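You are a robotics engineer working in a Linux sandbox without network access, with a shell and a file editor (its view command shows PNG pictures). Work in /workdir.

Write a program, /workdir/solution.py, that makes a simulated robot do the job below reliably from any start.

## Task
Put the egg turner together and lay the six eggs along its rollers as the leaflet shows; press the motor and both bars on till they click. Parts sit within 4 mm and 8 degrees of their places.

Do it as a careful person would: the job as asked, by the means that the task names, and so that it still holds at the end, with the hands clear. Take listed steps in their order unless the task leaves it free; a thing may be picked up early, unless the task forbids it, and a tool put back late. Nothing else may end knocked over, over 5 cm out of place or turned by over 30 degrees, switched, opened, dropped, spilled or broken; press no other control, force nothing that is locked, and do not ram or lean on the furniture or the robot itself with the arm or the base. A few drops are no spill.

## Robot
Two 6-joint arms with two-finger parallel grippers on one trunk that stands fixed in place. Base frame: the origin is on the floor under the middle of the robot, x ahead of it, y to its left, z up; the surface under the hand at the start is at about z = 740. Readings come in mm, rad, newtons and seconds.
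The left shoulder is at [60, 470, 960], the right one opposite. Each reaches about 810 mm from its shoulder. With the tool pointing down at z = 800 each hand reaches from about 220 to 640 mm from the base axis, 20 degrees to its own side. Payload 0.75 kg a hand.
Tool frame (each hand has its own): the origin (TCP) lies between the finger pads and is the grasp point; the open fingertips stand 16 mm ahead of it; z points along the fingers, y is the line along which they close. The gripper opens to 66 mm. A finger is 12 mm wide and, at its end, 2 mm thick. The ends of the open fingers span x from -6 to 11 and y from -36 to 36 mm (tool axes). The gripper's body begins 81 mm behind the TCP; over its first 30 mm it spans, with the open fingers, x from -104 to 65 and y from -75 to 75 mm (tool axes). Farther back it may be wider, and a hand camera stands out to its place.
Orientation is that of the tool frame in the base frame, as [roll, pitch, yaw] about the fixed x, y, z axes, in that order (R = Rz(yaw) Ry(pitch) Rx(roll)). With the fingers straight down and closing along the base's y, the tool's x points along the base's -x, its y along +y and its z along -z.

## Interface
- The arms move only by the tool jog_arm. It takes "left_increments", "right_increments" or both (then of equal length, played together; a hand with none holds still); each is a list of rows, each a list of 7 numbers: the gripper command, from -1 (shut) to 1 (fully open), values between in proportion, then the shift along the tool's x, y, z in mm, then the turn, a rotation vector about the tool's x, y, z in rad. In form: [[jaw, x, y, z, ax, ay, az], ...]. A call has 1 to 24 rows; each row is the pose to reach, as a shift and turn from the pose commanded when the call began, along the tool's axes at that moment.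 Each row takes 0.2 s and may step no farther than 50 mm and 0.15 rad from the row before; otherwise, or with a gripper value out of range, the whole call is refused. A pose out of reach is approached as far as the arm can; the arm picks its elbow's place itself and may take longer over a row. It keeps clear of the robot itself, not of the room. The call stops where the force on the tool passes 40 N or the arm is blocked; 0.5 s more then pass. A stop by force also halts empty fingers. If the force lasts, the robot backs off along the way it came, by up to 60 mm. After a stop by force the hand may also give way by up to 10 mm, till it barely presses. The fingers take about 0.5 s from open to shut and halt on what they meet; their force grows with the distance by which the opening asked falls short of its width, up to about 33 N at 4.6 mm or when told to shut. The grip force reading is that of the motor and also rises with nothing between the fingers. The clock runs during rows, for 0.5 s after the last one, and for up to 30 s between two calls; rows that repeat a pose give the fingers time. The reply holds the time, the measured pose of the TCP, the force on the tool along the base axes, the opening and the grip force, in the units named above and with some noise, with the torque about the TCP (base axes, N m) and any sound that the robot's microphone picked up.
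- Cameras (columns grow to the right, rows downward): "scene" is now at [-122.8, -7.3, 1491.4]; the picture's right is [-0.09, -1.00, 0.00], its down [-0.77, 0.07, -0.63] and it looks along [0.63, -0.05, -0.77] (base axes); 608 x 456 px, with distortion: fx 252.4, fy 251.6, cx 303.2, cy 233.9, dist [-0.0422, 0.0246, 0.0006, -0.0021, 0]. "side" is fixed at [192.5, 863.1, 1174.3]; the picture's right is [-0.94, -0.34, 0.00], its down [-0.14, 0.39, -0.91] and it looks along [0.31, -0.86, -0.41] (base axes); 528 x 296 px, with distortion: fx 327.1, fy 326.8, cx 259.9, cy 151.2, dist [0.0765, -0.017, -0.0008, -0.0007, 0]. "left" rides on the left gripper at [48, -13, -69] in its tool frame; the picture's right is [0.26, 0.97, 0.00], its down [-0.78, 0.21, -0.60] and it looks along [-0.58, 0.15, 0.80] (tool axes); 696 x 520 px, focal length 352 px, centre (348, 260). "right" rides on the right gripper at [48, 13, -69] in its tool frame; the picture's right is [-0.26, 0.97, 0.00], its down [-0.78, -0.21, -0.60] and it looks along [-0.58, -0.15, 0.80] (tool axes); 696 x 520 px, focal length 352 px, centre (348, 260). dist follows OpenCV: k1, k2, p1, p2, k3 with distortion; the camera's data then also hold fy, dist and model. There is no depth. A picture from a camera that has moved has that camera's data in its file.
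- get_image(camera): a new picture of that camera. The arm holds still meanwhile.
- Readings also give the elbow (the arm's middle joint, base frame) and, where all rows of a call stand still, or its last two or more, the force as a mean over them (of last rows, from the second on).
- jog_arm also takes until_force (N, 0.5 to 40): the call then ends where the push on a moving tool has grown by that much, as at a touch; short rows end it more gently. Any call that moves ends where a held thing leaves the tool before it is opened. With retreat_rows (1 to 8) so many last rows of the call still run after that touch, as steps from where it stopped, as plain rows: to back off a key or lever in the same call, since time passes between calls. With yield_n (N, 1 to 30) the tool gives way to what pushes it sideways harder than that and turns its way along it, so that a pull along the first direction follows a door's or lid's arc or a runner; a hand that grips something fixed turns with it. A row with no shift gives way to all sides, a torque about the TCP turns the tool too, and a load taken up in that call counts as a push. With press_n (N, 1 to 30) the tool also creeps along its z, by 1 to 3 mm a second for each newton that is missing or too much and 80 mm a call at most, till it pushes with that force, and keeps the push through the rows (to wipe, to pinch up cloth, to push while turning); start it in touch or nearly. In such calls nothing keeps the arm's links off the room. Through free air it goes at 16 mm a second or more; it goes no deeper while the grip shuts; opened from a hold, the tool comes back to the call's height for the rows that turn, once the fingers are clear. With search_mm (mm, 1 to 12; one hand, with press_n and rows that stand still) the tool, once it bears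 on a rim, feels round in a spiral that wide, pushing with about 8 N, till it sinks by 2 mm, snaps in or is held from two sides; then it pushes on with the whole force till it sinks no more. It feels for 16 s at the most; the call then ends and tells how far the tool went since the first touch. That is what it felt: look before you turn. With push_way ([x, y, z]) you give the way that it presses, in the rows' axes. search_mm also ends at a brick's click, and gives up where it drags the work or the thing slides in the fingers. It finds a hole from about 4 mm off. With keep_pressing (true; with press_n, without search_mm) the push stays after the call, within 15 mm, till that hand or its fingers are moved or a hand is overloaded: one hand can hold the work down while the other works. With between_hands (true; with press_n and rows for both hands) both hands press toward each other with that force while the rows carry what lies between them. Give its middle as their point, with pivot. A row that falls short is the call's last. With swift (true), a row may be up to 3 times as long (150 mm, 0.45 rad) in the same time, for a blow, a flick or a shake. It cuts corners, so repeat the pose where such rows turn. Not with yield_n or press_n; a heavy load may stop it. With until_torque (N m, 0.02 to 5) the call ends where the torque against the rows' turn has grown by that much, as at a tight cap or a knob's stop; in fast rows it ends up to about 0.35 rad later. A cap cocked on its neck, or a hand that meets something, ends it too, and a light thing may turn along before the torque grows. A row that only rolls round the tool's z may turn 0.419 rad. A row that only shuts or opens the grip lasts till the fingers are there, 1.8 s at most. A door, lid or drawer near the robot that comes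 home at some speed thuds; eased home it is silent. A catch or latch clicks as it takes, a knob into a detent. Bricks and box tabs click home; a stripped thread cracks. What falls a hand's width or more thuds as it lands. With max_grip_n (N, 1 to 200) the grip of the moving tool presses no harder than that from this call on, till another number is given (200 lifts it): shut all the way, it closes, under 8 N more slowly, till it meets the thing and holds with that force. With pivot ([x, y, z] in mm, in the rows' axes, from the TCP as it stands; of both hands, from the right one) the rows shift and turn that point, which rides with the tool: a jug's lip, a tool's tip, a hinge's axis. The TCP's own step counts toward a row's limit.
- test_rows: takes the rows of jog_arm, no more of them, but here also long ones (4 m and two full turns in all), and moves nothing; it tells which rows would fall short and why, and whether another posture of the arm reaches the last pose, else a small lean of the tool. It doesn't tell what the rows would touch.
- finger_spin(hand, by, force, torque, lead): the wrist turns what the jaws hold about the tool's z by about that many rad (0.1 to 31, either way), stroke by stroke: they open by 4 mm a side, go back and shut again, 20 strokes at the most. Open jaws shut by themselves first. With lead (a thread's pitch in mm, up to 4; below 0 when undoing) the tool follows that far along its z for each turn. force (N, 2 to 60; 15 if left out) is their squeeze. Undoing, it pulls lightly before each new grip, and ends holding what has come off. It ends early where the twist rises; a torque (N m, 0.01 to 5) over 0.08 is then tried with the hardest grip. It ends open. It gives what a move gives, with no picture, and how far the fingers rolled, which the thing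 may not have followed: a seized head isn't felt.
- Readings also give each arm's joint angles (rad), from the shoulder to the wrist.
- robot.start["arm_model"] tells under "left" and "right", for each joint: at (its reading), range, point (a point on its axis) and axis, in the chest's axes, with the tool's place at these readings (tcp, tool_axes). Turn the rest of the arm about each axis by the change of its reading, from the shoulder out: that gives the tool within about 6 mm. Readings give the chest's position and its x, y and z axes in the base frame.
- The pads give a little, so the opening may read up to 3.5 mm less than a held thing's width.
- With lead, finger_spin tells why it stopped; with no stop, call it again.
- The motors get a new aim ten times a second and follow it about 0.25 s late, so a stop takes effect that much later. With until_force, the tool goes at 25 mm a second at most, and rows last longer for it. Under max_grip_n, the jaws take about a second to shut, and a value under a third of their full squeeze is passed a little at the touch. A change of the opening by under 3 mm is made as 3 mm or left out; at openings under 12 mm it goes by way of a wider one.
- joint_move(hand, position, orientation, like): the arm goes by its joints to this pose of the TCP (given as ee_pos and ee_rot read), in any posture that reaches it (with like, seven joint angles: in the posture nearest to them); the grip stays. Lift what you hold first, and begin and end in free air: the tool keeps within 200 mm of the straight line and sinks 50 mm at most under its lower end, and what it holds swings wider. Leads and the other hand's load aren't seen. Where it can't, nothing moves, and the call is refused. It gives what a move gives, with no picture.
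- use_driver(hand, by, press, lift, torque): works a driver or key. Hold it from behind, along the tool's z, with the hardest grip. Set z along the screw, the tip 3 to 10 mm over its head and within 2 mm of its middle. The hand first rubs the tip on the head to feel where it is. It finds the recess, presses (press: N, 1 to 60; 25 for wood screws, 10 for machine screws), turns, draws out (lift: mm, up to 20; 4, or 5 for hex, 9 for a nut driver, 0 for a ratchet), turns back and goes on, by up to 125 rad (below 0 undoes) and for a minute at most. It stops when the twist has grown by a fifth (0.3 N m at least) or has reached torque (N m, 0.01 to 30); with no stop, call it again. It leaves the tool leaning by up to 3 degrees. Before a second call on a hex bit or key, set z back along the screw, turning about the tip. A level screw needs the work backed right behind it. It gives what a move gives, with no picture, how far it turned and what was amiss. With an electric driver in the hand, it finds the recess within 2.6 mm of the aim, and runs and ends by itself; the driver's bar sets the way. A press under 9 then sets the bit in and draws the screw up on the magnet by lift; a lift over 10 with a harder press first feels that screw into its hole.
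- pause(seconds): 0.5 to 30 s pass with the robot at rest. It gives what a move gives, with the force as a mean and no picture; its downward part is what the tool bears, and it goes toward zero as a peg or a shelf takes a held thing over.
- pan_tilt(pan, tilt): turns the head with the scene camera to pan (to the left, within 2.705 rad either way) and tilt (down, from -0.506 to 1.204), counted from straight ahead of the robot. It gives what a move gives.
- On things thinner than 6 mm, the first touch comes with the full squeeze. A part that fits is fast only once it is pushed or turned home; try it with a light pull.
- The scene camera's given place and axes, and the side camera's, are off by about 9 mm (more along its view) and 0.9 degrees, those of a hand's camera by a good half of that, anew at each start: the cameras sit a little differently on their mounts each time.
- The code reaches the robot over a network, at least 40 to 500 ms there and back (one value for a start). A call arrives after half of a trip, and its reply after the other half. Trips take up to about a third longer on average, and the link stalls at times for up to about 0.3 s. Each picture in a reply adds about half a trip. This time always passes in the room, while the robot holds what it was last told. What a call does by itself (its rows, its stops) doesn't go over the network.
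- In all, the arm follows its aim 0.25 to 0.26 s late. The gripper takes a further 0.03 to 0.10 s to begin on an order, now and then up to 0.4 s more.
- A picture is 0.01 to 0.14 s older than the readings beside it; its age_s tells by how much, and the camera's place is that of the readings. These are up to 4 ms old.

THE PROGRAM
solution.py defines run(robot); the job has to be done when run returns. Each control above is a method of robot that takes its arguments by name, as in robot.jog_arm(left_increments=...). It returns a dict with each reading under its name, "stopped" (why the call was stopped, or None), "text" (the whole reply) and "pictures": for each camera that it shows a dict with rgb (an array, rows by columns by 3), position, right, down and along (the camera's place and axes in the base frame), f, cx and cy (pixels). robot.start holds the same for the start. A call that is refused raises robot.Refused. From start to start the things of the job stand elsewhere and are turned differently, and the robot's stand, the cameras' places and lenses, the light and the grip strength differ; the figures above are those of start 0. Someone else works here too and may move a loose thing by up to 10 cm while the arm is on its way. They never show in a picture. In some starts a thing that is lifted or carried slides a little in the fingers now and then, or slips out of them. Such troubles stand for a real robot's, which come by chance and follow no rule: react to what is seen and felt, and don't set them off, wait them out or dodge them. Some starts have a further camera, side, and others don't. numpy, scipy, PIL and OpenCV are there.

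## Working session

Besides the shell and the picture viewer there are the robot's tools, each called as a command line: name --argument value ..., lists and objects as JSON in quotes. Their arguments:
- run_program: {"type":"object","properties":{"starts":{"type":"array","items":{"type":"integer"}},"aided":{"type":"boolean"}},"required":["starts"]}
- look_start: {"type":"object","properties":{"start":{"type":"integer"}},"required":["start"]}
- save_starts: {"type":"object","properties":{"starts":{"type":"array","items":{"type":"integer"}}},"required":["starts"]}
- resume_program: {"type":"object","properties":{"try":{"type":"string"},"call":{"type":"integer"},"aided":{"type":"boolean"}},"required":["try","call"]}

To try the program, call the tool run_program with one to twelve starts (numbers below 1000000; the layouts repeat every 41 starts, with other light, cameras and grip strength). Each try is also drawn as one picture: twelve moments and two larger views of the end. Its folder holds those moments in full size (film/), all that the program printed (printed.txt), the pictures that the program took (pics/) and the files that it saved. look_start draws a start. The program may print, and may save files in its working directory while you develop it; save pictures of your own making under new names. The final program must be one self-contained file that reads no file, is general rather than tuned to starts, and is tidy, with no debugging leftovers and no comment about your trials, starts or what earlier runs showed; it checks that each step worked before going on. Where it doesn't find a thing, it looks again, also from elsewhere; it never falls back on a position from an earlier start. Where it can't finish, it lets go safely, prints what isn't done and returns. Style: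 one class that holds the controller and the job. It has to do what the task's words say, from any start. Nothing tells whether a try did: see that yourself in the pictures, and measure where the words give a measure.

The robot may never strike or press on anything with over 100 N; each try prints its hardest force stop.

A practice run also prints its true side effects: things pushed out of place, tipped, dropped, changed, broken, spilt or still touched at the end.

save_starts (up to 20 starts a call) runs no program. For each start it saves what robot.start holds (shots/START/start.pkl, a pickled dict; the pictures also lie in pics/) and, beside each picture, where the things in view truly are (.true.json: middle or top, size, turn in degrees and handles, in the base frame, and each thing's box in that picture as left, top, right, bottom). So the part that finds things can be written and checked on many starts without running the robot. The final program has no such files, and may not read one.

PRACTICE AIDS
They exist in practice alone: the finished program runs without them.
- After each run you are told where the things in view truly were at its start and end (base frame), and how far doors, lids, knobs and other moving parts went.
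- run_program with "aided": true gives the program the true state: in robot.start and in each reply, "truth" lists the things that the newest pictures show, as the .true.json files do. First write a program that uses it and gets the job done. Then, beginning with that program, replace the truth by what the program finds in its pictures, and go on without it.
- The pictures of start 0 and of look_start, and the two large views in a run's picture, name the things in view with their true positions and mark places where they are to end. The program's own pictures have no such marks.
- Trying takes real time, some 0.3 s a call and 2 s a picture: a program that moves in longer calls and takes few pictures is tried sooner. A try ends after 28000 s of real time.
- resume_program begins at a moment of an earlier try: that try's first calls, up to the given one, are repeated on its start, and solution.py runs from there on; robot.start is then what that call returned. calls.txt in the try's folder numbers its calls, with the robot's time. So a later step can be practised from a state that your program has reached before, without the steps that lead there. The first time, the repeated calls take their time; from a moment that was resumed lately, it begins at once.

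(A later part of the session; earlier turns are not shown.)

```bash
cd /workdir && cat src/d_models.py src/e_colour.py src/f_kinds.py
```

```text
# ---------------------------------------------------------------- the gripper

MOUNT = {"left": pose((49.5, -12.7, -69.9), spin((-0.5442, -0.4188, 1.2636))),
         "right": pose((48.3, 13.2, -69.9), spin((-0.4484, -0.5826, 1.7584)))}
FULL_OPENING = 66.0
PAD = np.array([3.5, 0, 16])


def stroke(start, end, count):
    start, end = np.array(start, float), np.array(end, float)
    return np.array([(start + (end - start) * (i + 0.5) / count, unit(end - start)) for i in range(count)])


@lru_cache(maxsize=None)
def fingers(opening):
    """Both wedge-shaped fingers; only the lines that show well in the hand's camera are kept."""
    pieces, marks = [], []
    for side in (-1, 1):
        points = np.array([(-1.5, 0, 15.24), (8.52, 0, 15.48), (-1.5, 1.55, 15.24), (8.52, 1.55, 15.48),
                           (-20.88, 5.37, -39.24), (18.88, 5.56, -38.28), (-20.88, 26, -39.24), (18.88, 26, -38.28),
                           (2.22, 1.76, -2.22), (-10.88, 5.37, -39.0), (9.26, 5.56, -38.51)])
        points = (points + Y * opening / 2) * [1, side, 1]
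        marks += [stroke(points[a], points[b], count)
                  for a, b, count in ((0, 1, 20), (1, 3, 3), (0, 4, 40), (1, 5, 40), (3, 7, 40), (8, 9, 24), (8, 10, 24))]
        root = [(x, side * (opening / 2 + y), z) for x, z in ((-21, -38), (19, -38), (-30, -81), (32, -50), (36, -81))
                for y in (5, 36)]
        pieces += [convex(points[:8]), convex(root)]
    for piece in pieces:
        piece.edges = piece.edges[:0]
    return shape(*pieces, marks=marks)


def wire(corners, step):
    """Points along the lines between every two of some corners."""
    corners = np.array(corners, float)
    return np.concatenate([np.linspace(a, b, int(np.linalg.norm(b - a) / step) + 2)
                           for k, a in enumerate(corners) for b in corners[:k]])


def finger_points():
    """Points on the finger on the +y side when shut: close together on its end, farther apart on the rest."""
    def ring(back):
        return [(3.5 + side * (5 + 0.28 * back), y, 16 - back) for side in (-1, 0, 1) for y in (0.1 * back, 1.6 + 0.45 * back)]

    end = [point for back in (0, 2, 4.5, 7.5, 11, 15, 19, 24, 29) for point in ring(back)]
    end += [(x, y, 16) for x in (1, 6) for y in (0, 1.6)]
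    rest = [point for back in range(35, 72, 7) for point in ring(back)]
    return np.array(end), np.r_[rest, [(x, 28, z) for x in (-26, -13, 0, 13, 26) for z in (-56, -66)]]


FINGER_END, FINGER_REST = finger_points()
BODY = np.concatenate([*(wire([(x, -75, z), (x, 75, z)], 11) for x in (-24, 22) for z in (-74, -105)),
                       *(wire([(-24, y, z), (22, y, z)], 12) for y in (-75, 75) for z in (-74, -90, -105)),
                       *(wire([(x, -28, z), (x, 28, z)], 12) for x, z in ((44, -64), (65, -74), (62, -92), (-60, -105),
                                                                       (-92, -93), (-106, -105), (-106, -135))),
                       circle(upright(0, 0), -160, 48, 25)[:, 0]])


# ---------------------------------------------------------------- the parts, each in its own axes

FLOOR, AXLE_HEIGHT, WALL_HEIGHT, GEAR_LINE = 8.0, 28.0, 36.0, 58.4
SLOTS = -70.0 + 28 * np.arange(7)
MOTOR_SLOT = -98.0
TUBE = (95.2, 74.2)
FAR_PEGS = ((GEAR_LINE, -122.2, 44.3), (GEAR_LINE, 122.2, 44.3))
NEAR_PEGS = ((-104.3, -91.2, 36.5), (-104.3, 119.2, 36.5))


def wall(x, ends, slots):
    cuts = [ends[0], *(y + side for y in slots for side in (-4.45, 4.45)), ends[1]]
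    xs = (x - 3.08, x + 3.08)
    return [box(xs, ends, (FLOOR, 24)), *(box(xs, cuts[k:k + 2], (24, WALL_HEIGHT)) for k in range(0, len(cuts), 2))]


def build_frame():
    pieces = [box((-115.2, 115), (-132.1, 132.1), (0, FLOOR)), *wall(-103.25, (-91, 119), SLOTS[::2]),
              *wall(GEAR_LINE - 10, (-115.2, 115.2), SLOTS), *wall(GEAR_LINE + 10, (-115.2, 115.2), [MOTOR_SLOT, *SLOTS])]
    for x, y, z in FAR_PEGS + NEAR_PEGS:
        pieces += [box((x - 7.85, x + 7.85), (y - 7, y + 7), (FLOOR, z)),
                   lathe([(0, 3.8), (9.8, 3.8), (11.3, 2.3)], upright(x, y, z))]
    pieces.append(lathe([(FLOOR, 10), (34, 10)], upright(*TUBE), rims=[(34, 6.2), (32.1, 4.3)]))
    pieces += [box(xs, ys, (FLOOR, 13.6)) for xs, ys in (((71.5, 113.6), (-124.3, -120.5)), ((71.5, 113.6), (-75.5, -71.7)),
                                                        ((109.8, 113.6), (-124.3, -71.7)))]
    return shape(*pieces)


def build_holders():
    """The roller rack, the gear rack, the egg board and the thermometer's stand, which are screwed down as a set."""
    pieces = [box((-122.6, 70), (175, 375.2), (0, FLOOR)), box((104.3, 144.7), (185.6, 366), (0, FLOOR)),
              box((-34.8, 113.2), (-372.4, -168.4), (0.9, 8.9)), box((-136.8, -84.8), (-346.2, -294.2), (0.9, 8.9)),
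              lathe([(8.9, 10.9), (34.9, 10.9)], upright(-110.8, -320.2), rims=[(34.9, 4.9)])]
    for x in (-108.5, 43.1, 63.2):
        pieces += wall(x, (178.9, 371.3), 203.1 + 48 * np.arange(4))
    for x in (114.5, 134.5):
        pieces += wall(x, (199.8, 351.8), (217.8, 275.8, 333.8))
    pieces += [box((x - 20, x + 20), (y - 2.5, y + 2.5), (8.9, 13.4)) for x in (0.2, 78.2) for y in -353.3 + 33.15 * np.arange(6)]
    return shape(*pieces)


def rod(start, end, radius, **options):
    return lathe([(start, radius), (end, radius)], **options)


def build_roller():
    flanges = (-73.6, -8.05, 57.6)
    feet = [(x + side * 1.5, 14.4) for x in flanges for side in (-1, 1)][1:-1]
    return shape(rod(-90, -75.1, 3.97), rod(59.1, 90.3, 3.97), rod(-73.6, 57.6, 14.1, smooth=True, rims=feet),
                 rod(70.6, 81.6, 15), *(rod(x - 1.48, x + 1.48, 18) for x in flanges))


def build_motor():
    body = convex([(x * (17 - cut), y * (22 - cut), z) for x in (-1, 1) for y in (-1, 1) for cut, z in ((0, 0), (0, 40), (2, 42))])
    label = [(-9.1, -15.1, 42), (9.1, -15.1, 42), (9.1, 15.1, 42), (-9.1, 15.1, 42)]
    shaft = pose((0, 0, 20))
    return shape(body, rod(-39.4, -28.7, 14.8, at=shaft), rod(-28.7, -17, 2.9, at=shaft, smooth=True),
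                 marks=[stroke(label[k - 1], label[k], 14) for k in range(4)])


def build_bar(half_width, pegs):
    holes = (pegs[1][1] - pegs[0][1]) / 2
    half_length = holes + (10 if half_width > 10 else 8)
    return shape(box((-half_width, half_width), (-half_length, half_length), (0, 14.6)),
                 marks=[circle(upright(0, side * holes), 14.6, 4.1) for side in (-1, 1)])


def build_thermometer():
    return shape(rod(-25, 0, 3.9), lathe([(0, 20), (10.5, 20), (12, 18.5)], rims=[(0, 20), (12, 18.3)], smooth=True),
                 marks=[circle(np.eye(4), 12, 1.3)])


def build_egg():
    """The pointed end lies toward +x."""
    angles = np.linspace(0.06, np.pi - 0.06, 21)
    x = -np.cos(angles)
    return shape(lathe(np.c_[26.5 * x, 19.85 * np.sin(angles) * (1 - 0.16 * x + 0.04 * x * x)], smooth=True))


FRAME, HOLDERS = build_frame(), build_holders()


# ---------------------------------------------------------------- colour maps (0 to 1)

def ramp(value, low, high):
    return np.clip((value - low) / (high - low), 0, 1)


PLAIN_COLOURS = {
    "finger": lambda r, g, b: np.exp(-(np.maximum(r, np.maximum(g, b)) / 58) ** 2),
    "yellow": lambda r, g, b: ramp(1 - b / g, 0.45, 0.6) * ramp(g / r, 0.55, 0.65) * ramp(r / g, 0.8, 0.9),
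    "red": lambda r, g, b: ramp(r / g, 1.8, 2.4) * ramp(b / g, 0.55, 0.68),
    "green": lambda r, g, b: ramp(g / r, 1.1, 1.25) * ramp(g / b, 1.0, 1.1),
    "blue": lambda r, g, b: ramp(b / r, 1.2, 1.45) * ramp(b / g, 1.05, 1.2),
}
# These go by the logarithms of brightness, red over green and blue over green, each compared with the table's.
BROWN = np.array([4.3, 0.32, -0.36], np.float32)
TABLE_COLOURS = {
    "white": lambda light, red, blue: ramp(blue - red, 0.28, 0.45) * ramp(blue - red, 0.9, 0.75) * ramp(light, 0, 0.45),
    "black": lambda light, red, blue: ramp(blue - red, 0.2, 0.4) * ramp(blue - red, 0.9, 0.75),
    "shell": lambda light, red, blue: ramp(red - blue, 0.04, 0.17) * ramp(red, 0.45, 0.3) * ramp(red, -0.04, 0.04)
    * ramp(light, -0.1, 0.25),
    "wood": lambda light, red, blue: ramp(light, 0.2, 0.5) * ramp(blue, 0.14, 0.04) * ramp(blue, -0.55, -0.35)
    * ramp(red, 0.04, -0.04) * ramp(red, -0.4, -0.25),
}


def channels(view):
    return cv2.split(cv2.GaussianBlur(view.rgb.astype(np.float32), (0, 0), 0.8) + 4)


def shades(view):
    red, green, blue = channels(view)
    return np.log(np.dstack([green, red / green, blue / green]))


def table_colour(view):
    """The shades of the bare table: the darker part of all that is brown, seen steeply and in front of the robot."""
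    spots = np.mgrid[4:SIZE[0]:8, 4:SIZE[1]:8].reshape(2, -1).T
    ground = on_plane(view, spots, TABLE)
    found = shades(view)[spots[:, 1], spots[:, 0]]
    found = found[(view.blocked[spots[:, 1], spots[:, 0]] == 0) & (np.abs(ground[:, 0] - 480) < 240)
                  & (unit(view.camera[:3, 3] - ground)[:, 2] > 0.55)
                  & (np.abs(found[:, 1] - 0.33) < 0.17) & (np.abs(found[:, 2] + 0.36) < 0.2)]
    if len(found) < 30:
        return view.table
    return np.median(found[found[:, 0] <= np.percentile(found[:, 0], 30) + 0.4], 0)


@lru_cache(maxsize=16)
def colour_map(view, name):
    if name in PLAIN_COLOURS:
        return PLAIN_COLOURS[name](*channels(view))
    return TABLE_COLOURS[name](*cv2.split(shades(view) - view.table))


def blobs(view, name, least):
    """Pixel lists of the patches of a colour, largest first."""
    mask = ((colour_map(view, name) > 0.5) & (view.blocked == 0)).astype(np.uint8)
    count, labels, stats, _ = cv2.connectedComponentsWithStats(mask)
    order = [k for k in np.argsort(-stats[:, 4]) if k and stats[k, 4] >= least]
    return [np.argwhere(labels == k)[:, ::-1].astype(float) for k in order]


def on_plane(view, spots, height):
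    rays = np.concatenate([(spots - CENTRE) / FOCAL, np.ones_like(spots[..., :1])], -1) @ view.camera[:3, :3].T
    return view.camera[:3, 3] + rays * (height - view.camera[2, 3]) / np.minimum(rays[..., 2:], -0.05)


# ---------------------------------------------------------------- the kinds of part and how to take them

def pitched(degrees):
    return spin(Y * np.radians(degrees))


def grips(point, closing, leans, depth, width, cost=0.0, lean_cost=0.0, pointing=-Z, rough=False):
    """Grasps whose fingertips reach depth beyond point, leaning about the closing line, with the camera either side.

    A rough grasp only serves to move a part to where it can be taken well.
    """
    found = []
    for lean, side in product(leans, (-1, 1)):
        ahead, across = spin(closing * np.radians(lean)) @ pointing, side * closing
        axes = np.c_[np.cross(across, ahead), across, ahead]
        found.append(Record(at=pose(point + ahead * depth - axes @ PAD, axes), width=width, rough=rough,
                            cost=cost + lean_cost * (lean / 30) ** 2))
    return found


def bar_grips(half_width):
    """Upright grasps, deep or shallow, and slanting ones for a bar that lies close before the robot's deck."""
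    found = [grasp for y in (0, -20, 20, -40, 40, -56, 56) for lean in range(-40, 41, 10) for grasp in grips(
        np.array([0, y, 4.5 + abs(lean) / 12]), X, [lean], 0, 2 * half_width, (y / 35) ** 2, 0.2)]
    for y, (height, cost) in product((0, -30, 30), ((7, 1.5), (9, 4))):
        found += grips(np.array([0, y, height]), X, [0], 0, 2 * half_width, (y / 35) ** 2 + cost)
    for y, rise in product((0, -30, 30), (1.5, 2.3, 3, 3.6)):
        slant = spin(Y * np.arctan2(rise, half_width))
        found += grips(np.array([0, y, 3.2 + 1.5 * rise]), slant @ X, [0], 0, 2 * np.hypot(half_width, rise),
                       (y / 35) ** 2 + rise ** 2 / 3, pointing=slant @ -Z, rough=True)
    return found


def kind(name, model, colour, seats, grasps, rests, engage, most_drop, **options):
    """Rests are the poses in which a part lies on the table. It meets its seat from engage mm above it."""
    defaults = dict(round=False, flip=None, force=200, clicks=False, least_drop=0.5, leeway=4, lean=0.02, stable=1,
                    yaw_step=30, middle=np.zeros(3), body=model, long=False,
                    asides=((0, 0), (0, 0), (0, 1.2), (0, -1.2), (1.2, 0), (-1.2, 0), (0, 2.2), (0, -2.2)))
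    own = Record(name=name, model=model, colour=colour, seats=seats, grasps=grasps, rests=rests, engage=engage,
                 most_drop=most_drop, **{**defaults, **options})
    rolls = [pose(axes=spin(X * roll)) for roll in np.radians(np.arange(0, 360, 7.5) if own.round else [0])]
    own.turns = np.array(rolls + ([own.flip @ roll for roll in rolls] if own.flip is not None else []))
    own.skin = np.concatenate([points[::len(points) // 90 + 1] for points in (
        outline(own.body, Y * 1e4)[0], outline(own.body, Z * 1e4)[0], own.body.corners)])
    return own


HALF_TURN = pose(axes=spin(Z * np.pi))
IDLER = kind(
    "idler gear", shape(rod(-13, 13, 4), rod(-5.5, 5.5, 15.25)), "red", body=shape(rod(-13, 13, 4), rod(-5.5, 5.5, 13.4)),
    seats=[pose((GEAR_LINE, y, AXLE_HEIGHT)) for y in SLOTS[1::2]],
    grasps=grips(np.zeros(3), X, [0], -6, 11) + grips(np.zeros(3), X, [0], -9, 11, 0.8)
    + grips(np.zeros(3), Y, range(-50, 51, 10), 2.5, 27, 0.8, 0.1),
    rests=[pose(Z * 13.4), pose(Z * 12.4, pitched(49))], engage=23, most_drop=13, round=True, flip=HALF_TURN, yaw_step=20,
    lean=0.12)
ROLLER = kind(
    "roller", build_roller(), "white",
    seats=[pose((GEAR_LINE - 76.1, y, AXLE_HEIGHT)) for y in SLOTS[::2]],
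    grasps=[grasp for x, leans in ((10, [0]), (-26, [0]), (18, [-15, 15]), (-34, [-15, 15]), (25, [-30, 30]),
                                   (-41, [-30, 30]), (38, [0]), (-54, [0]))
            for grasp in grips(X * x, Y, leans, 5, 28, (x / 45) ** 2, 0.3)],
    rests=[pose(Z * 18), pose(Z * AXLE_HEIGHT)], engage=24, most_drop=8, round=True, yaw_step=5, lean=0.06)
MOTOR = kind(
    "motor", build_motor(), "black",
    seats=[pose((91.8, MOTOR_SLOT, FLOOR))],
    grasps=[grasp for lean in (-50, -45, *range(-40, 41, 10), 45, 50)
            for grasp in grips(np.array([lean / 8, 0, 29 + abs(lean) / 8]), Y, [lean], 4, 44, 0, 0.2)
            + grips(np.array([lean / 5, 0, 37]), Y, [lean], 4, 44, 1.5, 0.2)
            + grips(np.array([0, -lean / 5, 35 + abs(lean) / 25]), X, [lean], 2, 34, 0.8, 0.2)],
    rests=[pose()], engage=29, most_drop=2, clicks=True, yaw_step=20, middle=Z * 25)
GEAR_BAR, FRONT_BAR = (kind(
    name, build_bar(half_width, pegs), colour,
    seats=[pose(np.mean(pegs, 0))],
    grasps=bar_grips(half_width),
    rests=[pose()], engage=12, most_drop=2, flip=HALF_TURN, clicks=True, yaw_step=4, middle=Z * 10, long=True, leeway=5.5,
    asides=((0, 0), (0, 1.8), (0, -1.8), (0, 0), (0, 3.4), (0, -3.4), (1.2, 0), (-1.2, 0), (0, 5), (0, -5)))
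    for name, half_width, pegs, colour in (("wide bar", 15, FAR_PEGS, "green"), ("narrow bar", 8.1, NEAR_PEGS, "blue")))
THERMOMETER = kind(
    "thermometer", build_thermometer(), "white",
    seats=[upright(*TUBE, 34)],
    grasps=grips(X * 6, Y, range(0, 181, 10), 3.5, 40, pointing=-X),
    rests=[upright(0, 0, 25), pose(Z * 20), pose(Z * 12, pitched(90)), pose(Z * 16.8, pitched(-33))], stable=2,
    engage=26, most_drop=14, round=True, middle=X * 6, leeway=10, lean=0.1)
EGG = kind(
    "egg", build_egg(), "shell",
    seats=[pose((x, y, 47)) for x in (7.3, -58.4) for y in SLOTS[1::2]],
    grasps=grips(X * -3, Y, range(-50, 51, 10), 4, 40, 0, 0.3) + grips(X * -3, Y, range(-50, 51, 10), 2.2, 40, 1, 0.3)
    + grips(np.zeros(3), X, [0], 4, 53, 1, rough=True),
    rests=[pose(Z * 19.8)], engage=14, most_drop=3.5, round=True, force=9, least_drop=1)
KINDS = (IDLER, ROLLER, MOTOR, GEAR_BAR, FRONT_BAR, THERMOMETER, EGG)
FRAME_KIND = kind("frame", FRAME, "yellow", [], [], [pose()], 0, 0, yaw_step=5, middle=Z * FLOOR)
HOLDERS_KIND = kind("holders", HOLDERS, "wood", [], [], [pose()], 0, 0, yaw_step=360, middle=Z * FLOOR)


def upturned(own, at):
    """Of the poses that a round part shows alike, the one whose z is nearest to up."""
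    return pose(at[:3, 3], along(at[:3, 0], Z if abs(at[2, 0]) < 0.95 else -X)) if own.round else at


def misfit(own, at, goal):
    """The step from a part's pose to the nearest pose that looks like the goal."""
    steps = [offset(at, end) for end in ([goal] if own.flip is None else [goal, goal @ own.flip])]
    if own.round:
        ways = [goal[:3, 0]] if own.flip is None else [goal[:3, 0], -goal[:3, 0]]
        steps = [np.r_[steps[0][:3], unit(np.cross(at[:3, 0], way)) * np.arccos(np.clip(at[:3, 0] @ way, -1, 1))] for way in ways]
    return min(steps, key=lambda step: np.linalg.norm(step[3:]))


def seat_of(own, at, frame):
    """The number of the seat in which a part lies, if any. One that clicks may still stand proud of it."""
    size = np.linalg.norm(own.skin, axis=1).max()
    for k, seat in enumerate(own.seats):
        step = misfit(own, at, frame @ seat)
        if (np.linalg.norm(step[:2]) < 3.2 and -(7 if own.clicks else 4) < step[2] < 4
                and np.linalg.norm(step[3:]) < min(0.12, (6 if own.clicks else 4) / size)):
            return k
    return None
```

```bash
cd /workdir && cat src/g_ground.py
```

```text
# ---------------------------------------------------------------- the table seen from above

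CORNER, EXTENT = np.array([120.0, -950.0]), (800, 1900)
CELL = 2.0
CELLS = np.mgrid[:EXTENT[0]:CELL, :EXTENT[1]:CELL].transpose(1, 2, 0) + CORNER
DECK = np.array([177.5, 838.0])  # the front edge and top of the robot's own deck, as the arms keep clear of it


def footprint(model, at, size=CELLS.shape[:2], corner=CORNER):
    mask = np.zeros(size, np.uint8)
    for hull in model.hulls:
        polygon = cv2.convexHull(((apply(at, hull)[:, :2] - corner) / CELL)[:, ::-1].astype(np.float32))
        cv2.fillConvexPoly(mask, np.round(polygon * 8).astype(np.int32), 1, shift=3)
    return mask


def disc(radius):
    return cv2.getStructuringElement(cv2.MORPH_ELLIPSE if radius < 12 else cv2.MORPH_RECT, (2 * radius + 1,) * 2)


def mosaic(views, colour, height):
    """How much each place on a level plane shows a colour, in the views that look down on it most steeply."""
    places = np.dstack([CELLS, np.full(CELLS.shape[:2], height)]).astype(np.float32)
    total, weights = 0, 0.004
    for view in views:
        ahead = apply(inverse(view.camera).astype(np.float32), places)
        spots = pixels(ahead)
        steep = (view.camera[2, 3] - height) / np.linalg.norm(ahead, axis=2)
        weight = (sample(view.blocked, spots) == 0) * steep ** 8
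        total, weights = total + weight * sample(colour_map(view, colour), spots), weights + weight
    return (total / weights).astype(np.float32)


def tall_things(views, beyond):
    """The height of what stands at the back of the table: the leaning leaflet and the basket."""
    heights = np.zeros(CELLS.shape[:2], np.float32)
    for colour, blur, slope, top in (("white", 1, 1.9, 330), ("wood", 3, 100, 135)):
        mask = ((cv2.GaussianBlur(mosaic(views, colour, TABLE), (0, 0), blur) > 0.5 / blur ** 0.7)
                & (CELLS[..., 0] > beyond)).astype(np.uint8)
        closed = cv2.morphologyEx(mask, cv2.MORPH_CLOSE, disc(2))
        outlines = cv2.findContours(closed, cv2.RETR_EXTERNAL, cv2.CHAIN_APPROX_SIMPLE)[0]
        solid = cv2.morphologyEx(cv2.drawContours(mask * 0, outlines, -1, 1, -1), cv2.MORPH_OPEN, disc(11))
        for outer in cv2.findContours(solid, cv2.RETR_EXTERNAL, cv2.CHAIN_APPROX_SIMPLE)[0]:
            if cv2.contourArea(outer) > 2500:
                body = cv2.fillConvexPoly(mask * 0, cv2.convexHull(outer), 1)
                heights = np.maximum(heights, np.minimum(body.cumsum(0) * CELL * slope, top) * body.any(0))
    return heights.astype(np.float32)


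def top_of(model, at):
    """The upper side of a shape on a millimetre grid: (slices, heights) for each of its pieces."""
    back = inverse(at)
    for hull, faces in zip(model.hulls, model.solids.faces):
        corners = apply(at, hull)[:, :2] - CORNER
        low, high = np.maximum(corners.min(0).astype(int), 0), np.minimum(corners.max(0).astype(int) + 2, EXTENT)
        if (high > low).all():
            faces = faces[faces[:, 3] > -999] @ back
            places = np.mgrid[low[0]:high[0], low[1]:high[1]].transpose(1, 2, 0) + CORNER
            rises = np.where(np.abs(faces[:, 2]) < 1e-4, 1e-4, faces[:, 2])
            levels = -(places @ faces[:, :2].T + faces[:, 3] - 0.05) / rises
            top, bottom = levels[..., rises > 0].min(2), levels[..., rises < 0].max(2)
            yield np.s_[low[0]:high[0], low[1]:high[1]], np.where(top >= bottom, top, 0)


def ground_of(tall, things, *without):
    """The height of everything on the table, by the margin round it; what is above it can be reached straight down."""
    heights = cv2.resize(tall, EXTENT[::-1], interpolation=cv2.INTER_NEAREST) + np.float32(TABLE)
    for thing in (thing for thing in things if thing not in without):
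        if thing.drawn is None or thing.drawn[0] is not thing.at:
            thing.drawn = thing.at, list(top_of(thing.kind.model, thing.at))
        for cells, top in thing.drawn[1]:
            heights[cells] = np.maximum(heights[cells], top)
    return {0: heights}


def under(ground, places, margin):
    if margin not in ground:
        ground[margin] = cv2.dilate(ground[0], disc(margin))
    cells = np.clip((places[..., :2] - CORNER + 0.5).astype(int), 0, np.array(EXTENT) - 1)
    return ground[margin][cells[..., 0], cells[..., 1]]


def spread_out(poses, points):
    return points @ poses[:, :3, :3].transpose(0, 2, 1) + poses[:, None, :3, 3]


def lift(ground, poses, points, margin, air=0.0, deck=(0, 0)):
    """How far each pose must rise for its points to pass by air over all within margin of them, and over the deck."""
    places = spread_out(poses, points)
    tops = np.maximum(under(ground, places, margin) + air, (places[..., 0] < deck[0]) * deck[1])
    return (tops - places[..., 2]).max(1)


# ---------------------------------------------------------------- finding things

def thing_of(own, at):
    return Record(kind=own, at=at, drawn=None, seat=None, pressed=False, tried=np.zeros(len(own.grasps)))


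def best_views(views, own, at, most=3):
    """The views that show the most of a thing, and the most steeply."""
    points = apply(at, own.model.corners[::max(1, len(own.model.corners) // 60)])

    def worth(view):
        ahead = apply(inverse(view.camera), points)
        free = (sample(view.blocked, pixels(ahead)) == 0) & (ahead[:, 2] > 10)
        return free.mean() ** 2 * unit(view.camera[:3, 3] - at[:3, 3])[2] ** 3

    ranked = sorted(((worth(view), k) for k, view in enumerate(views)), reverse=True)
    return [views[k] for value, k in ranked if value > 0.25 * ranked[0][0] and views[k].arm is views[ranked[0][1]].arm][:most]


def near(things, own, at):
    """The shapes and poses of the things that may hide parts of this one."""
    size = np.linalg.norm(own.model.corners, axis=1).max()
    return [(other.kind.model, other.at) for other in things
            if distance(other.kind.model.solids, apply(inverse(other.at), at[None, :3, 3]), size + 30)[0] < size + 25]


def merit(own, result):
    """A fit's score, less what it loses for sinking into the table or for showing too little."""
    sunk = TABLE - 6 - apply(result.at, own.model.corners)[:, 2].min()
    return result.score * min(1, result.count / 20) - max(sunk, 0) / 25


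def identify(own, guesses, views, others):
    """Fit a part from each of several guessed poses, and keep the best."""
    loose = (8, 8, 5, 0.02, 0.04, 0.3)
    scale = min(350 / np.linalg.norm(views[0].camera[:3, 3] - guesses[0][:3, 3]), 2.5)
    results = []
    for guess in guesses:
        axes = along(guess[:3, 0] * [1, 1, 0] + 1e-6 * X)
        rough = fit(own.model, guess, views[:1], loose, (int(9 * scale), int(4 * scale)), others, own.colour, axes)
        results.append((fit(own.model, rough.at, views[:1], loose, (4, 3), others, axes=axes, prior=guess), guess, axes))
    results.sort(key=lambda entry: -merit(own, entry[0]))
    loose = (10, 10, 7, 0.03, 0.06, 0.4)
    finer = []
    for result, guess, axes in results[:4]:
        finer.append(fit(own.model, result.at, views, loose, (6, 3, 3), others, axes=axes, prior=guess))
        finer[-1].score = (merit(own, finer[-1]) + merit(own, result)) / 2
    return max(finer, key=lambda result: result.score)


def refit(own, at, views, others, slack, turns, axes=np.eye(3)):
    """Fit a thing that lies within about slack mm, and turns rad about the axes, of a pose."""
    away = np.linalg.norm(views[-1].camera[:3, 3] - apply(at, own.middle))
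    reach = int(np.clip(1.5 * np.max(slack) * FOCAL / away, 6, 30))
    loose = (*np.broadcast_to(slack, 3), *turns)
    rough = fit(own.model, at, views[-1:], loose, (reach, reach // 2), others, own.colour, axes)
    tries = ((at, (reach, reach // 2 + 1, 4, 3)), (at, (5, 3, 3)), (rough.at, (6, 3, 3)))
    return max((fit(own.model, start, views, loose, reaches, others, axes=axes, prior=at) for start, reaches in tries),
               key=lambda result: result.score)


def refit_part(own, at, views, others, slack):
    level = along(at[:3, 0] * [1, 1, 0] + 1e-6 * X)
    standing = abs(at[2, 0]) > 0.95
    return refit(own, at, views, others, slack, (own.lean if standing else 0.01, own.lean, 0.15), level)


def settled(own, at):
    """The pose with the tilt of the most alike of the ways in which a part rests."""
    rest = min(own.rests, key=lambda rest: abs(np.arcsin(rest[2, 0]) - np.arcsin(np.clip(at[2, 0], -1, 1))))
    return pose(at[:3, 3], along(at[:3, 0] * [1, 1, 0] + 1e-6 * X) @ rest[:3, :3])


def true_axis(own, at, views, others):
    """One picture does not tell how an egg is pitched, but each gives a plane that holds its axis."""
    planes = 0.003 * (np.eye(3) - np.outer(at[:3, 0], at[:3, 0]))
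    for view in views:
        seen = refit(own, at, [view], others, 4, (0.01, 0.2, 0.2), upturned(own, at)[:3, :3])
        if seen.score > 0.7 and seen.count > 25:
            normal = unit(np.cross(seen.at[:3, 3] - view.camera[:3, 3], seen.at[:3, 0]))
            planes = planes + np.outer(normal, normal)
    axis = np.linalg.eigh(planes)[1][:, 0]
    return pose(at[:3, 3], along(axis * np.sign(axis @ at[:3, 0])))


def pointed(at, views, others):
    """Of an egg's pose and that pose turned end for end, the one that its outlines follow closely."""
    def sharpness(guess):
        results = [fit(EGG.model, guess, [view], (4, 4, 4, 0.001, 0.01, 0.01), (8, 4, 3, 3), others,
                       axes=upturned(EGG, guess)[:3, :3]) for view in views]
        return sum(result.sharp * result.count for result in results)

    return upturned(EGG, max((at, at @ HALF_TURN), key=sharpness))


def fills(own, at, view, alike):
    """Whether a part's colour shows within its outline at a pose, and nowhere just outside it but on parts alike."""
    seen = inverse(view.camera) @ at
    scale, inside = FOCAL / max(seen[2, 3], 40), silhouette(own.model, seen)
    coloured = (colour_map(view, own.colour) > 0.5) & (view.blocked == 0)
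    for other in alike:
        coloured &= silhouette(own.model, inverse(view.camera) @ other, int(3 * scale)) == 0
    away = cv2.distanceTransform(1 - inside, cv2.DIST_L2, 3) / scale
    return ((coloured & (inside > 0)).sum() > 0.1 * inside.sum()
            and (coloured & (away > 1) & (away < 10)).sum() < 13 * scale ** 2)


def shows_ends(own, at, view):
    half, top = own.model.corners[:, 1:].max(0)
    return not sample(view.blocked, pixels(apply(inverse(view.camera) @ at, np.array([(0, half, top), (0, -half, top)])))).any()


def lying(own):
    """All the ways in which a part may lie, with its middle over the origin."""
    yaws = np.radians(np.arange(0, 360, own.yaw_step))
    poses = [pose(axes=spin(Z * yaw)) @ rest for rest in own.rests
             for yaw in (yaws[:1] if own.round and abs(rest[2, 0]) > 0.99 else
                         yaws[yaws < np.pi] if own.flip is not None and abs(rest[2, 0]) < 0.01 else yaws)]
    return [shifted(at, apply(at, own.middle) * [-1, -1, 0] + Z * TABLE) for at in poses]


def search(own, wanted, views, things, allowed):
    """Find up to wanted parts of a kind: by their outline in the mosaic of their colour, then by their edges."""
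    poses = lying(own)
    heights = [apply(at, own.middle)[2] for at in poses]
    mosaics = {height: mosaic(views, own.colour, height + 3) for height in set(np.round(heights))}
    half = int(np.linalg.norm(own.model.corners, axis=1).max() / CELL) + 8
    taken = sum((footprint(thing.kind.model, thing.at) for thing in things if thing.kind.seats), 1 - allowed) > 0
    scores = []
    for at, height in zip(poses, np.round(heights)):
        inside = footprint(own.model, at, (2 * half + 1,) * 2, -half * CELL)
        ring = cv2.dilate(inside, disc(5)) - cv2.dilate(inside, disc(1))
        score = cv2.filter2D(mosaics[height] * ~taken, -1, inside / inside.sum() - 0.7 * ring / ring.sum())
        scores.append(np.clip(score * 250, 0, 255).astype(np.uint8))
    scores = np.array(scores)
    peaks, found = scores.max(0) * allowed, []
    for _ in range(wanted + 5):
        row, column = np.unravel_index(peaks.argmax(), peaks.shape)
        if len(found) == wanted or peaks[row, column] < 50:
            break
        low = np.maximum([row - 5, column - 5], 0)
        window = scores[:, low[0]:row + 6, low[1]:column + 6]
        tops = window.max((1, 2))
        guesses = [shifted(poses[k], [*CELLS[tuple(low + np.unravel_index(window[k].argmax(), window[k].shape))], 0])
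                   for k in np.argsort(-tops.astype(int))[:8 if half > 40 else 28] if tops[k] > 0.6 * tops.max()]
        seeing = best_views(views, own, guesses[0])
        result = identify(own, guesses, seeing, near(things + found, own, guesses[0])) if seeing else None
        at = guesses[0]
        if result and result.score > 0.6:
            ray = seeing[0].camera[:3, 3] - result.at[:3, 3]
            sunk = max(TABLE - apply(result.at, own.body.corners)[:, 2].min(), 0) if own.seats else 0
            at = upturned(own, shifted(result.at, ray * sunk / ray[2]))
            found.append(thing_of(own, at))
        peaks[cv2.dilate(footprint(own.model, at), disc(7)) > 0] = 0
    return found
```

```bash
cd /workdir && cat src/h_plan.py
```

```text
# ---------------------------------------------------------------- planning moves

MOST_TILT, MOST_SIDE_TILT = np.radians([53, 38])
MARGINS = ((4, 8, 0.0), (2, 8, 0.7), (1, 4, 2.5), (0, 2, 8.0))  # beside the fingertips, beside the rest, cost
EASY, FEASIBLE = 10.0, 60.0
TABLE_EDGE = -228.0  # the table's near edge, from the racks' origin
NO_MOVE = Record(cost=np.inf)


def headroom(ground, arm, tools, openings, close, wide):
    """How far each tool pose must rise for the gripper to clear the ground."""
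    lifts = [lift(ground, tools, BODY, wide, wide, arm.deck)]
    for side in (-1, 1):
        moved = tools.copy()
        moved[:, :3, 3] += tools[:, :3, 1] * np.reshape(side * openings / 2, (-1, 1))
        lifts.append(lift(ground, moved, FINGER_END * [1, side, 1], close, 0.3 * close, arm.deck))
        lifts.append(lift(ground, moved, FINGER_REST * [1, side, 1], wide, wide / 2, arm.deck))
    return np.max(lifts, 0)


def approaches(own, at, arm, ground, grasps, drops=(0, 0)):
    """For each grasp the best way to have the tool at a part: cost, tool pose, opening, and lift within drops."""
    tools = ((at @ own.turns)[:, None] @ np.array([grasp.at for grasp in grasps])).reshape(-1, 4, 4)
    widths = np.tile([grasp.width for grasp in grasps], len(own.turns))
    tilt, aside = np.arccos(np.clip(-tools[:, 2, 2], -1, 1)), np.arcsin(np.minimum(np.abs(tools[:, 2, 1]), 1))
    awkward = wobble(arm, tools) + (tilt / 0.6) ** 2 + (aside / 0.4) ** 2
    live = np.nonzero(np.isfinite(awkward) & (tilt < MOST_TILT) & (aside < MOST_SIDE_TILT))[0]
    best = np.tile([np.inf, 0, 0], (len(tools), 1))
    for close, wide, penalty in MARGINS:
        beaten = best[:, 0].reshape(len(own.turns), -1).min(0)
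        live = live[awkward[live] + penalty < beaten[live % len(grasps)]]
        if len(live):
            opening = (widths[live] + 2 * close + 4) / np.cos(aside[live]) + 10 * np.tan(aside[live])
            opening = np.minimum(opening, FULL_OPENING)
            up = np.max([headroom(ground, arm, tools[live], gap, close, wide) for gap in (opening, widths[live])], 0)
            up = np.maximum(up, drops[0])
            cost = awkward[live] + penalty + (up / (drops[1] + 1)) ** 2 * (drops[1] > 0) + 10 * np.maximum(up - drops[1], 0)
            better = cost < best[live, 0]
            best[live[better]] = np.c_[cost, opening, up][better]
    chosen = best[:, 0].reshape(len(own.turns), -1).argmin(0) * len(grasps) + np.arange(len(grasps))
    return [Record(cost=best[k, 0], tool=tools[k], opening=best[k, 1], lift=best[k, 2]) for k in chosen]


def cheapest(options):
    return min(options, key=lambda option: option.cost, default=NO_MOVE)


def picks_of(own, at, ground, arms):
    return {arm: approaches(own, at, arm, ground, own.grasps) for arm in arms}


def places_of(own, goal, ground, arms):
    return {arm: approaches(own, goal, arm, ground, own.grasps, (own.least_drop, own.most_drop)) for arm in arms}


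def best_move(thing, picks, places, goal, seat=None):
    """The cheapest way for one hand to take a thing and set it down at a goal, which may be a seat."""
    return cheapest(
        Record(cost=picks[arm][k].cost + places[arm][k].cost + grasp.cost + thing.tried[k], arm=arm, thing=thing,
               goal=goal, seat=seat, grasp=k, pick=picks[arm][k], place=places[arm][k])
        for arm in picks for k, grasp in enumerate(thing.kind.grasps) if seat is None or not grasp.rough)


def free_spots(thing, ground, holders, handlers, least_way=0):
    """Level places where a part can be put down with room all round, the most promising first.

    Each of the handlers gives, for a move to or from such a place, what the move's other end costs each arm.
    """
    own = thing.kind
    spots = np.array([holders @ pose((x, y, level), spin(Z * np.radians(yaw))) @ rest
                      for rest, level in product(own.rests[:own.stable], (0, FLOOR))
                      for yaw in range(0, 1 if abs(rest[2, 0]) > 0.99 else 360 if own.flip is None else 180, 45)
                      for x, y in product(range(-180, 181, 35), range(-560, 561, 40))
                      if not level or np.ptp(own.skin, axis=0).max() < 60])
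    places = spread_out(spots, own.skin[::4])
    level, wider = places[..., 2].min(1), places + 0.5 * (places - spots[:, None, :3, 3])
    from_edge = places[..., 0].min(1) - holders[0, 3] - TABLE_EDGE
    way = np.linalg.norm((spots - thing.at)[:, :2, 3], axis=1)
    free = ((under(ground, places, 12).max(1) < level + 2) & (under(ground, wider, 0).min(1) > level - 3)
            & (from_edge > 25) & (way >= least_way))
    cost = 2 * (under(ground, places, 24).max(1) > level + 12) + np.maximum(110 - from_edge, 0) / 25 + way / 500
    for costs in handlers:
        reach = {arm: np.linalg.norm(spots[:, :2, 3] - SHOULDER[arm.hand][:2], axis=1) for arm in costs}
        cost = cost + np.min([costs[arm] + (np.maximum(np.abs(reach[arm] - 420) - 100, 0) / 50) ** 2 for arm in costs], 0)
    order = np.argsort(np.where(free, cost, np.inf))[:min(48, free.sum())]
    return [Record(at=spots[k], cost=max(110 - from_edge[k], 0) / 25) for k in order]


def by_free_spot(thing, ground, holders, picks, onward=()):
    """The best move of a thing to a free spot, counting what it then costs to one of the onward goals.

    With no such goals the thing is only in the way, and goes well away from where it lies.
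    """
    def least(tables):
        return {arm: min(cheapest(table[arm]).cost for table in tables) for arm in picks}

    best = NO_MOVE
    handlers = [least([picks])] + ([least([goal.places for goal in onward])] if onward else [])
    for spot in free_spots(thing, ground, holders, handlers, 0 if onward else 180):
        move = best_move(thing, picks, places_of(thing.kind, spot.at, ground, picks), spot.at)
        move.cost += spot.cost + 6
        if onward and move.cost < best.cost:
            again = picks_of(thing.kind, spot.at, ground, picks)
            move.cost += cheapest(best_move(thing, again, goal.places, goal.at, goal.seat) for goal in onward).cost
        best = cheapest([best, move])
    return best


def ease(picks):
    return cheapest(way for ways in picks.values() for way in ways).cost


def make_room(thing, things, tall, arms):
    """The move of a loose neighbour after which a thing would be much easier to take, if there is one."""
    def picks_without(moved, *gone):
        return picks_of(moved.kind, moved.at, ground_of(tall, things, moved, *gone), arms)

    now = min(ease(picks_without(thing)), 2 * FEASIBLE)
    for other in things[2:]:
        if other is not thing and other.seat is None and np.linalg.norm((other.at - thing.at)[:2, 3]) < 200:
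            gain = now - ease(picks_without(thing, other))
            if gain > EASY:
                move = by_free_spot(other, ground_of(tall, things, other), things[1].at, picks_without(other))
                if move.cost < min(gain, FEASIBLE):
                    return move
    return None


def plan(own, things, tall, arms):
    """The next move toward filling a kind's seats, hardest first: straight there, from a filled seat, or by a free spot."""
    def goal_at(seat, ground):
        at = things[0].at @ own.seats[seat]
        return Record(seat=seat, at=at, places=places_of(own, at, ground, arms))

    def move_to(thing, goal):
        return best_move(thing, picks[thing], goal.places, goal.at, goal.seat)

    mine = [thing for thing in things if thing.kind is own]
    loose = [thing for thing in mine if thing.seat is None]
    empty = [seat for seat in range(len(own.seats)) if all(thing.seat != seat for thing in mine)]
    picks, goals = {}, {}
    for thing in mine:
        ground = ground_of(tall, things, thing)
        picks[thing], goals[thing] = picks_of(own, thing.at, ground, arms), [goal_at(seat, ground) for seat in empty]
    for thing in sorted(loose, key=lambda thing: -ease(picks[thing])):
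        alone = ease(picks_of(own, thing.at, ground_of(tall, things, *loose), arms))
        if 5 < ease(picks[thing]) < min(FEASIBLE, alone + 3):
            loose = [thing]
            break
    options = [cheapest(move_to(thing, goals[thing][k]) for thing in loose) for k in range(len(empty))]
    for seated in (thing for thing in mine if thing.seat is not None and max(move.cost for move in options) > 6):
        refill = cheapest(move_to(thing, goal_at(seated.seat, ground_of(tall, things, seated, thing))) for thing in loose)
        for k, goal in enumerate(goals[seated]):
            move = move_to(seated, goal)
            move.cost += 5 + refill.cost
            options[k] = cheapest([options[k], move])
    best = max((move for move in options if move.cost < EASY), key=lambda move: move.cost, default=cheapest(options))
    for thing in loose if best.cost >= EASY else ():
        best = cheapest([best, by_free_spot(thing, ground_of(tall, things, thing), things[1].at, picks[thing], goals[thing])])
    for thing in loose if best.cost > 2 * EASY else ():
        move = make_room(thing, things, tall, arms)
        if move:
            return move
    return best if best.cost < FEASIBLE else None
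```

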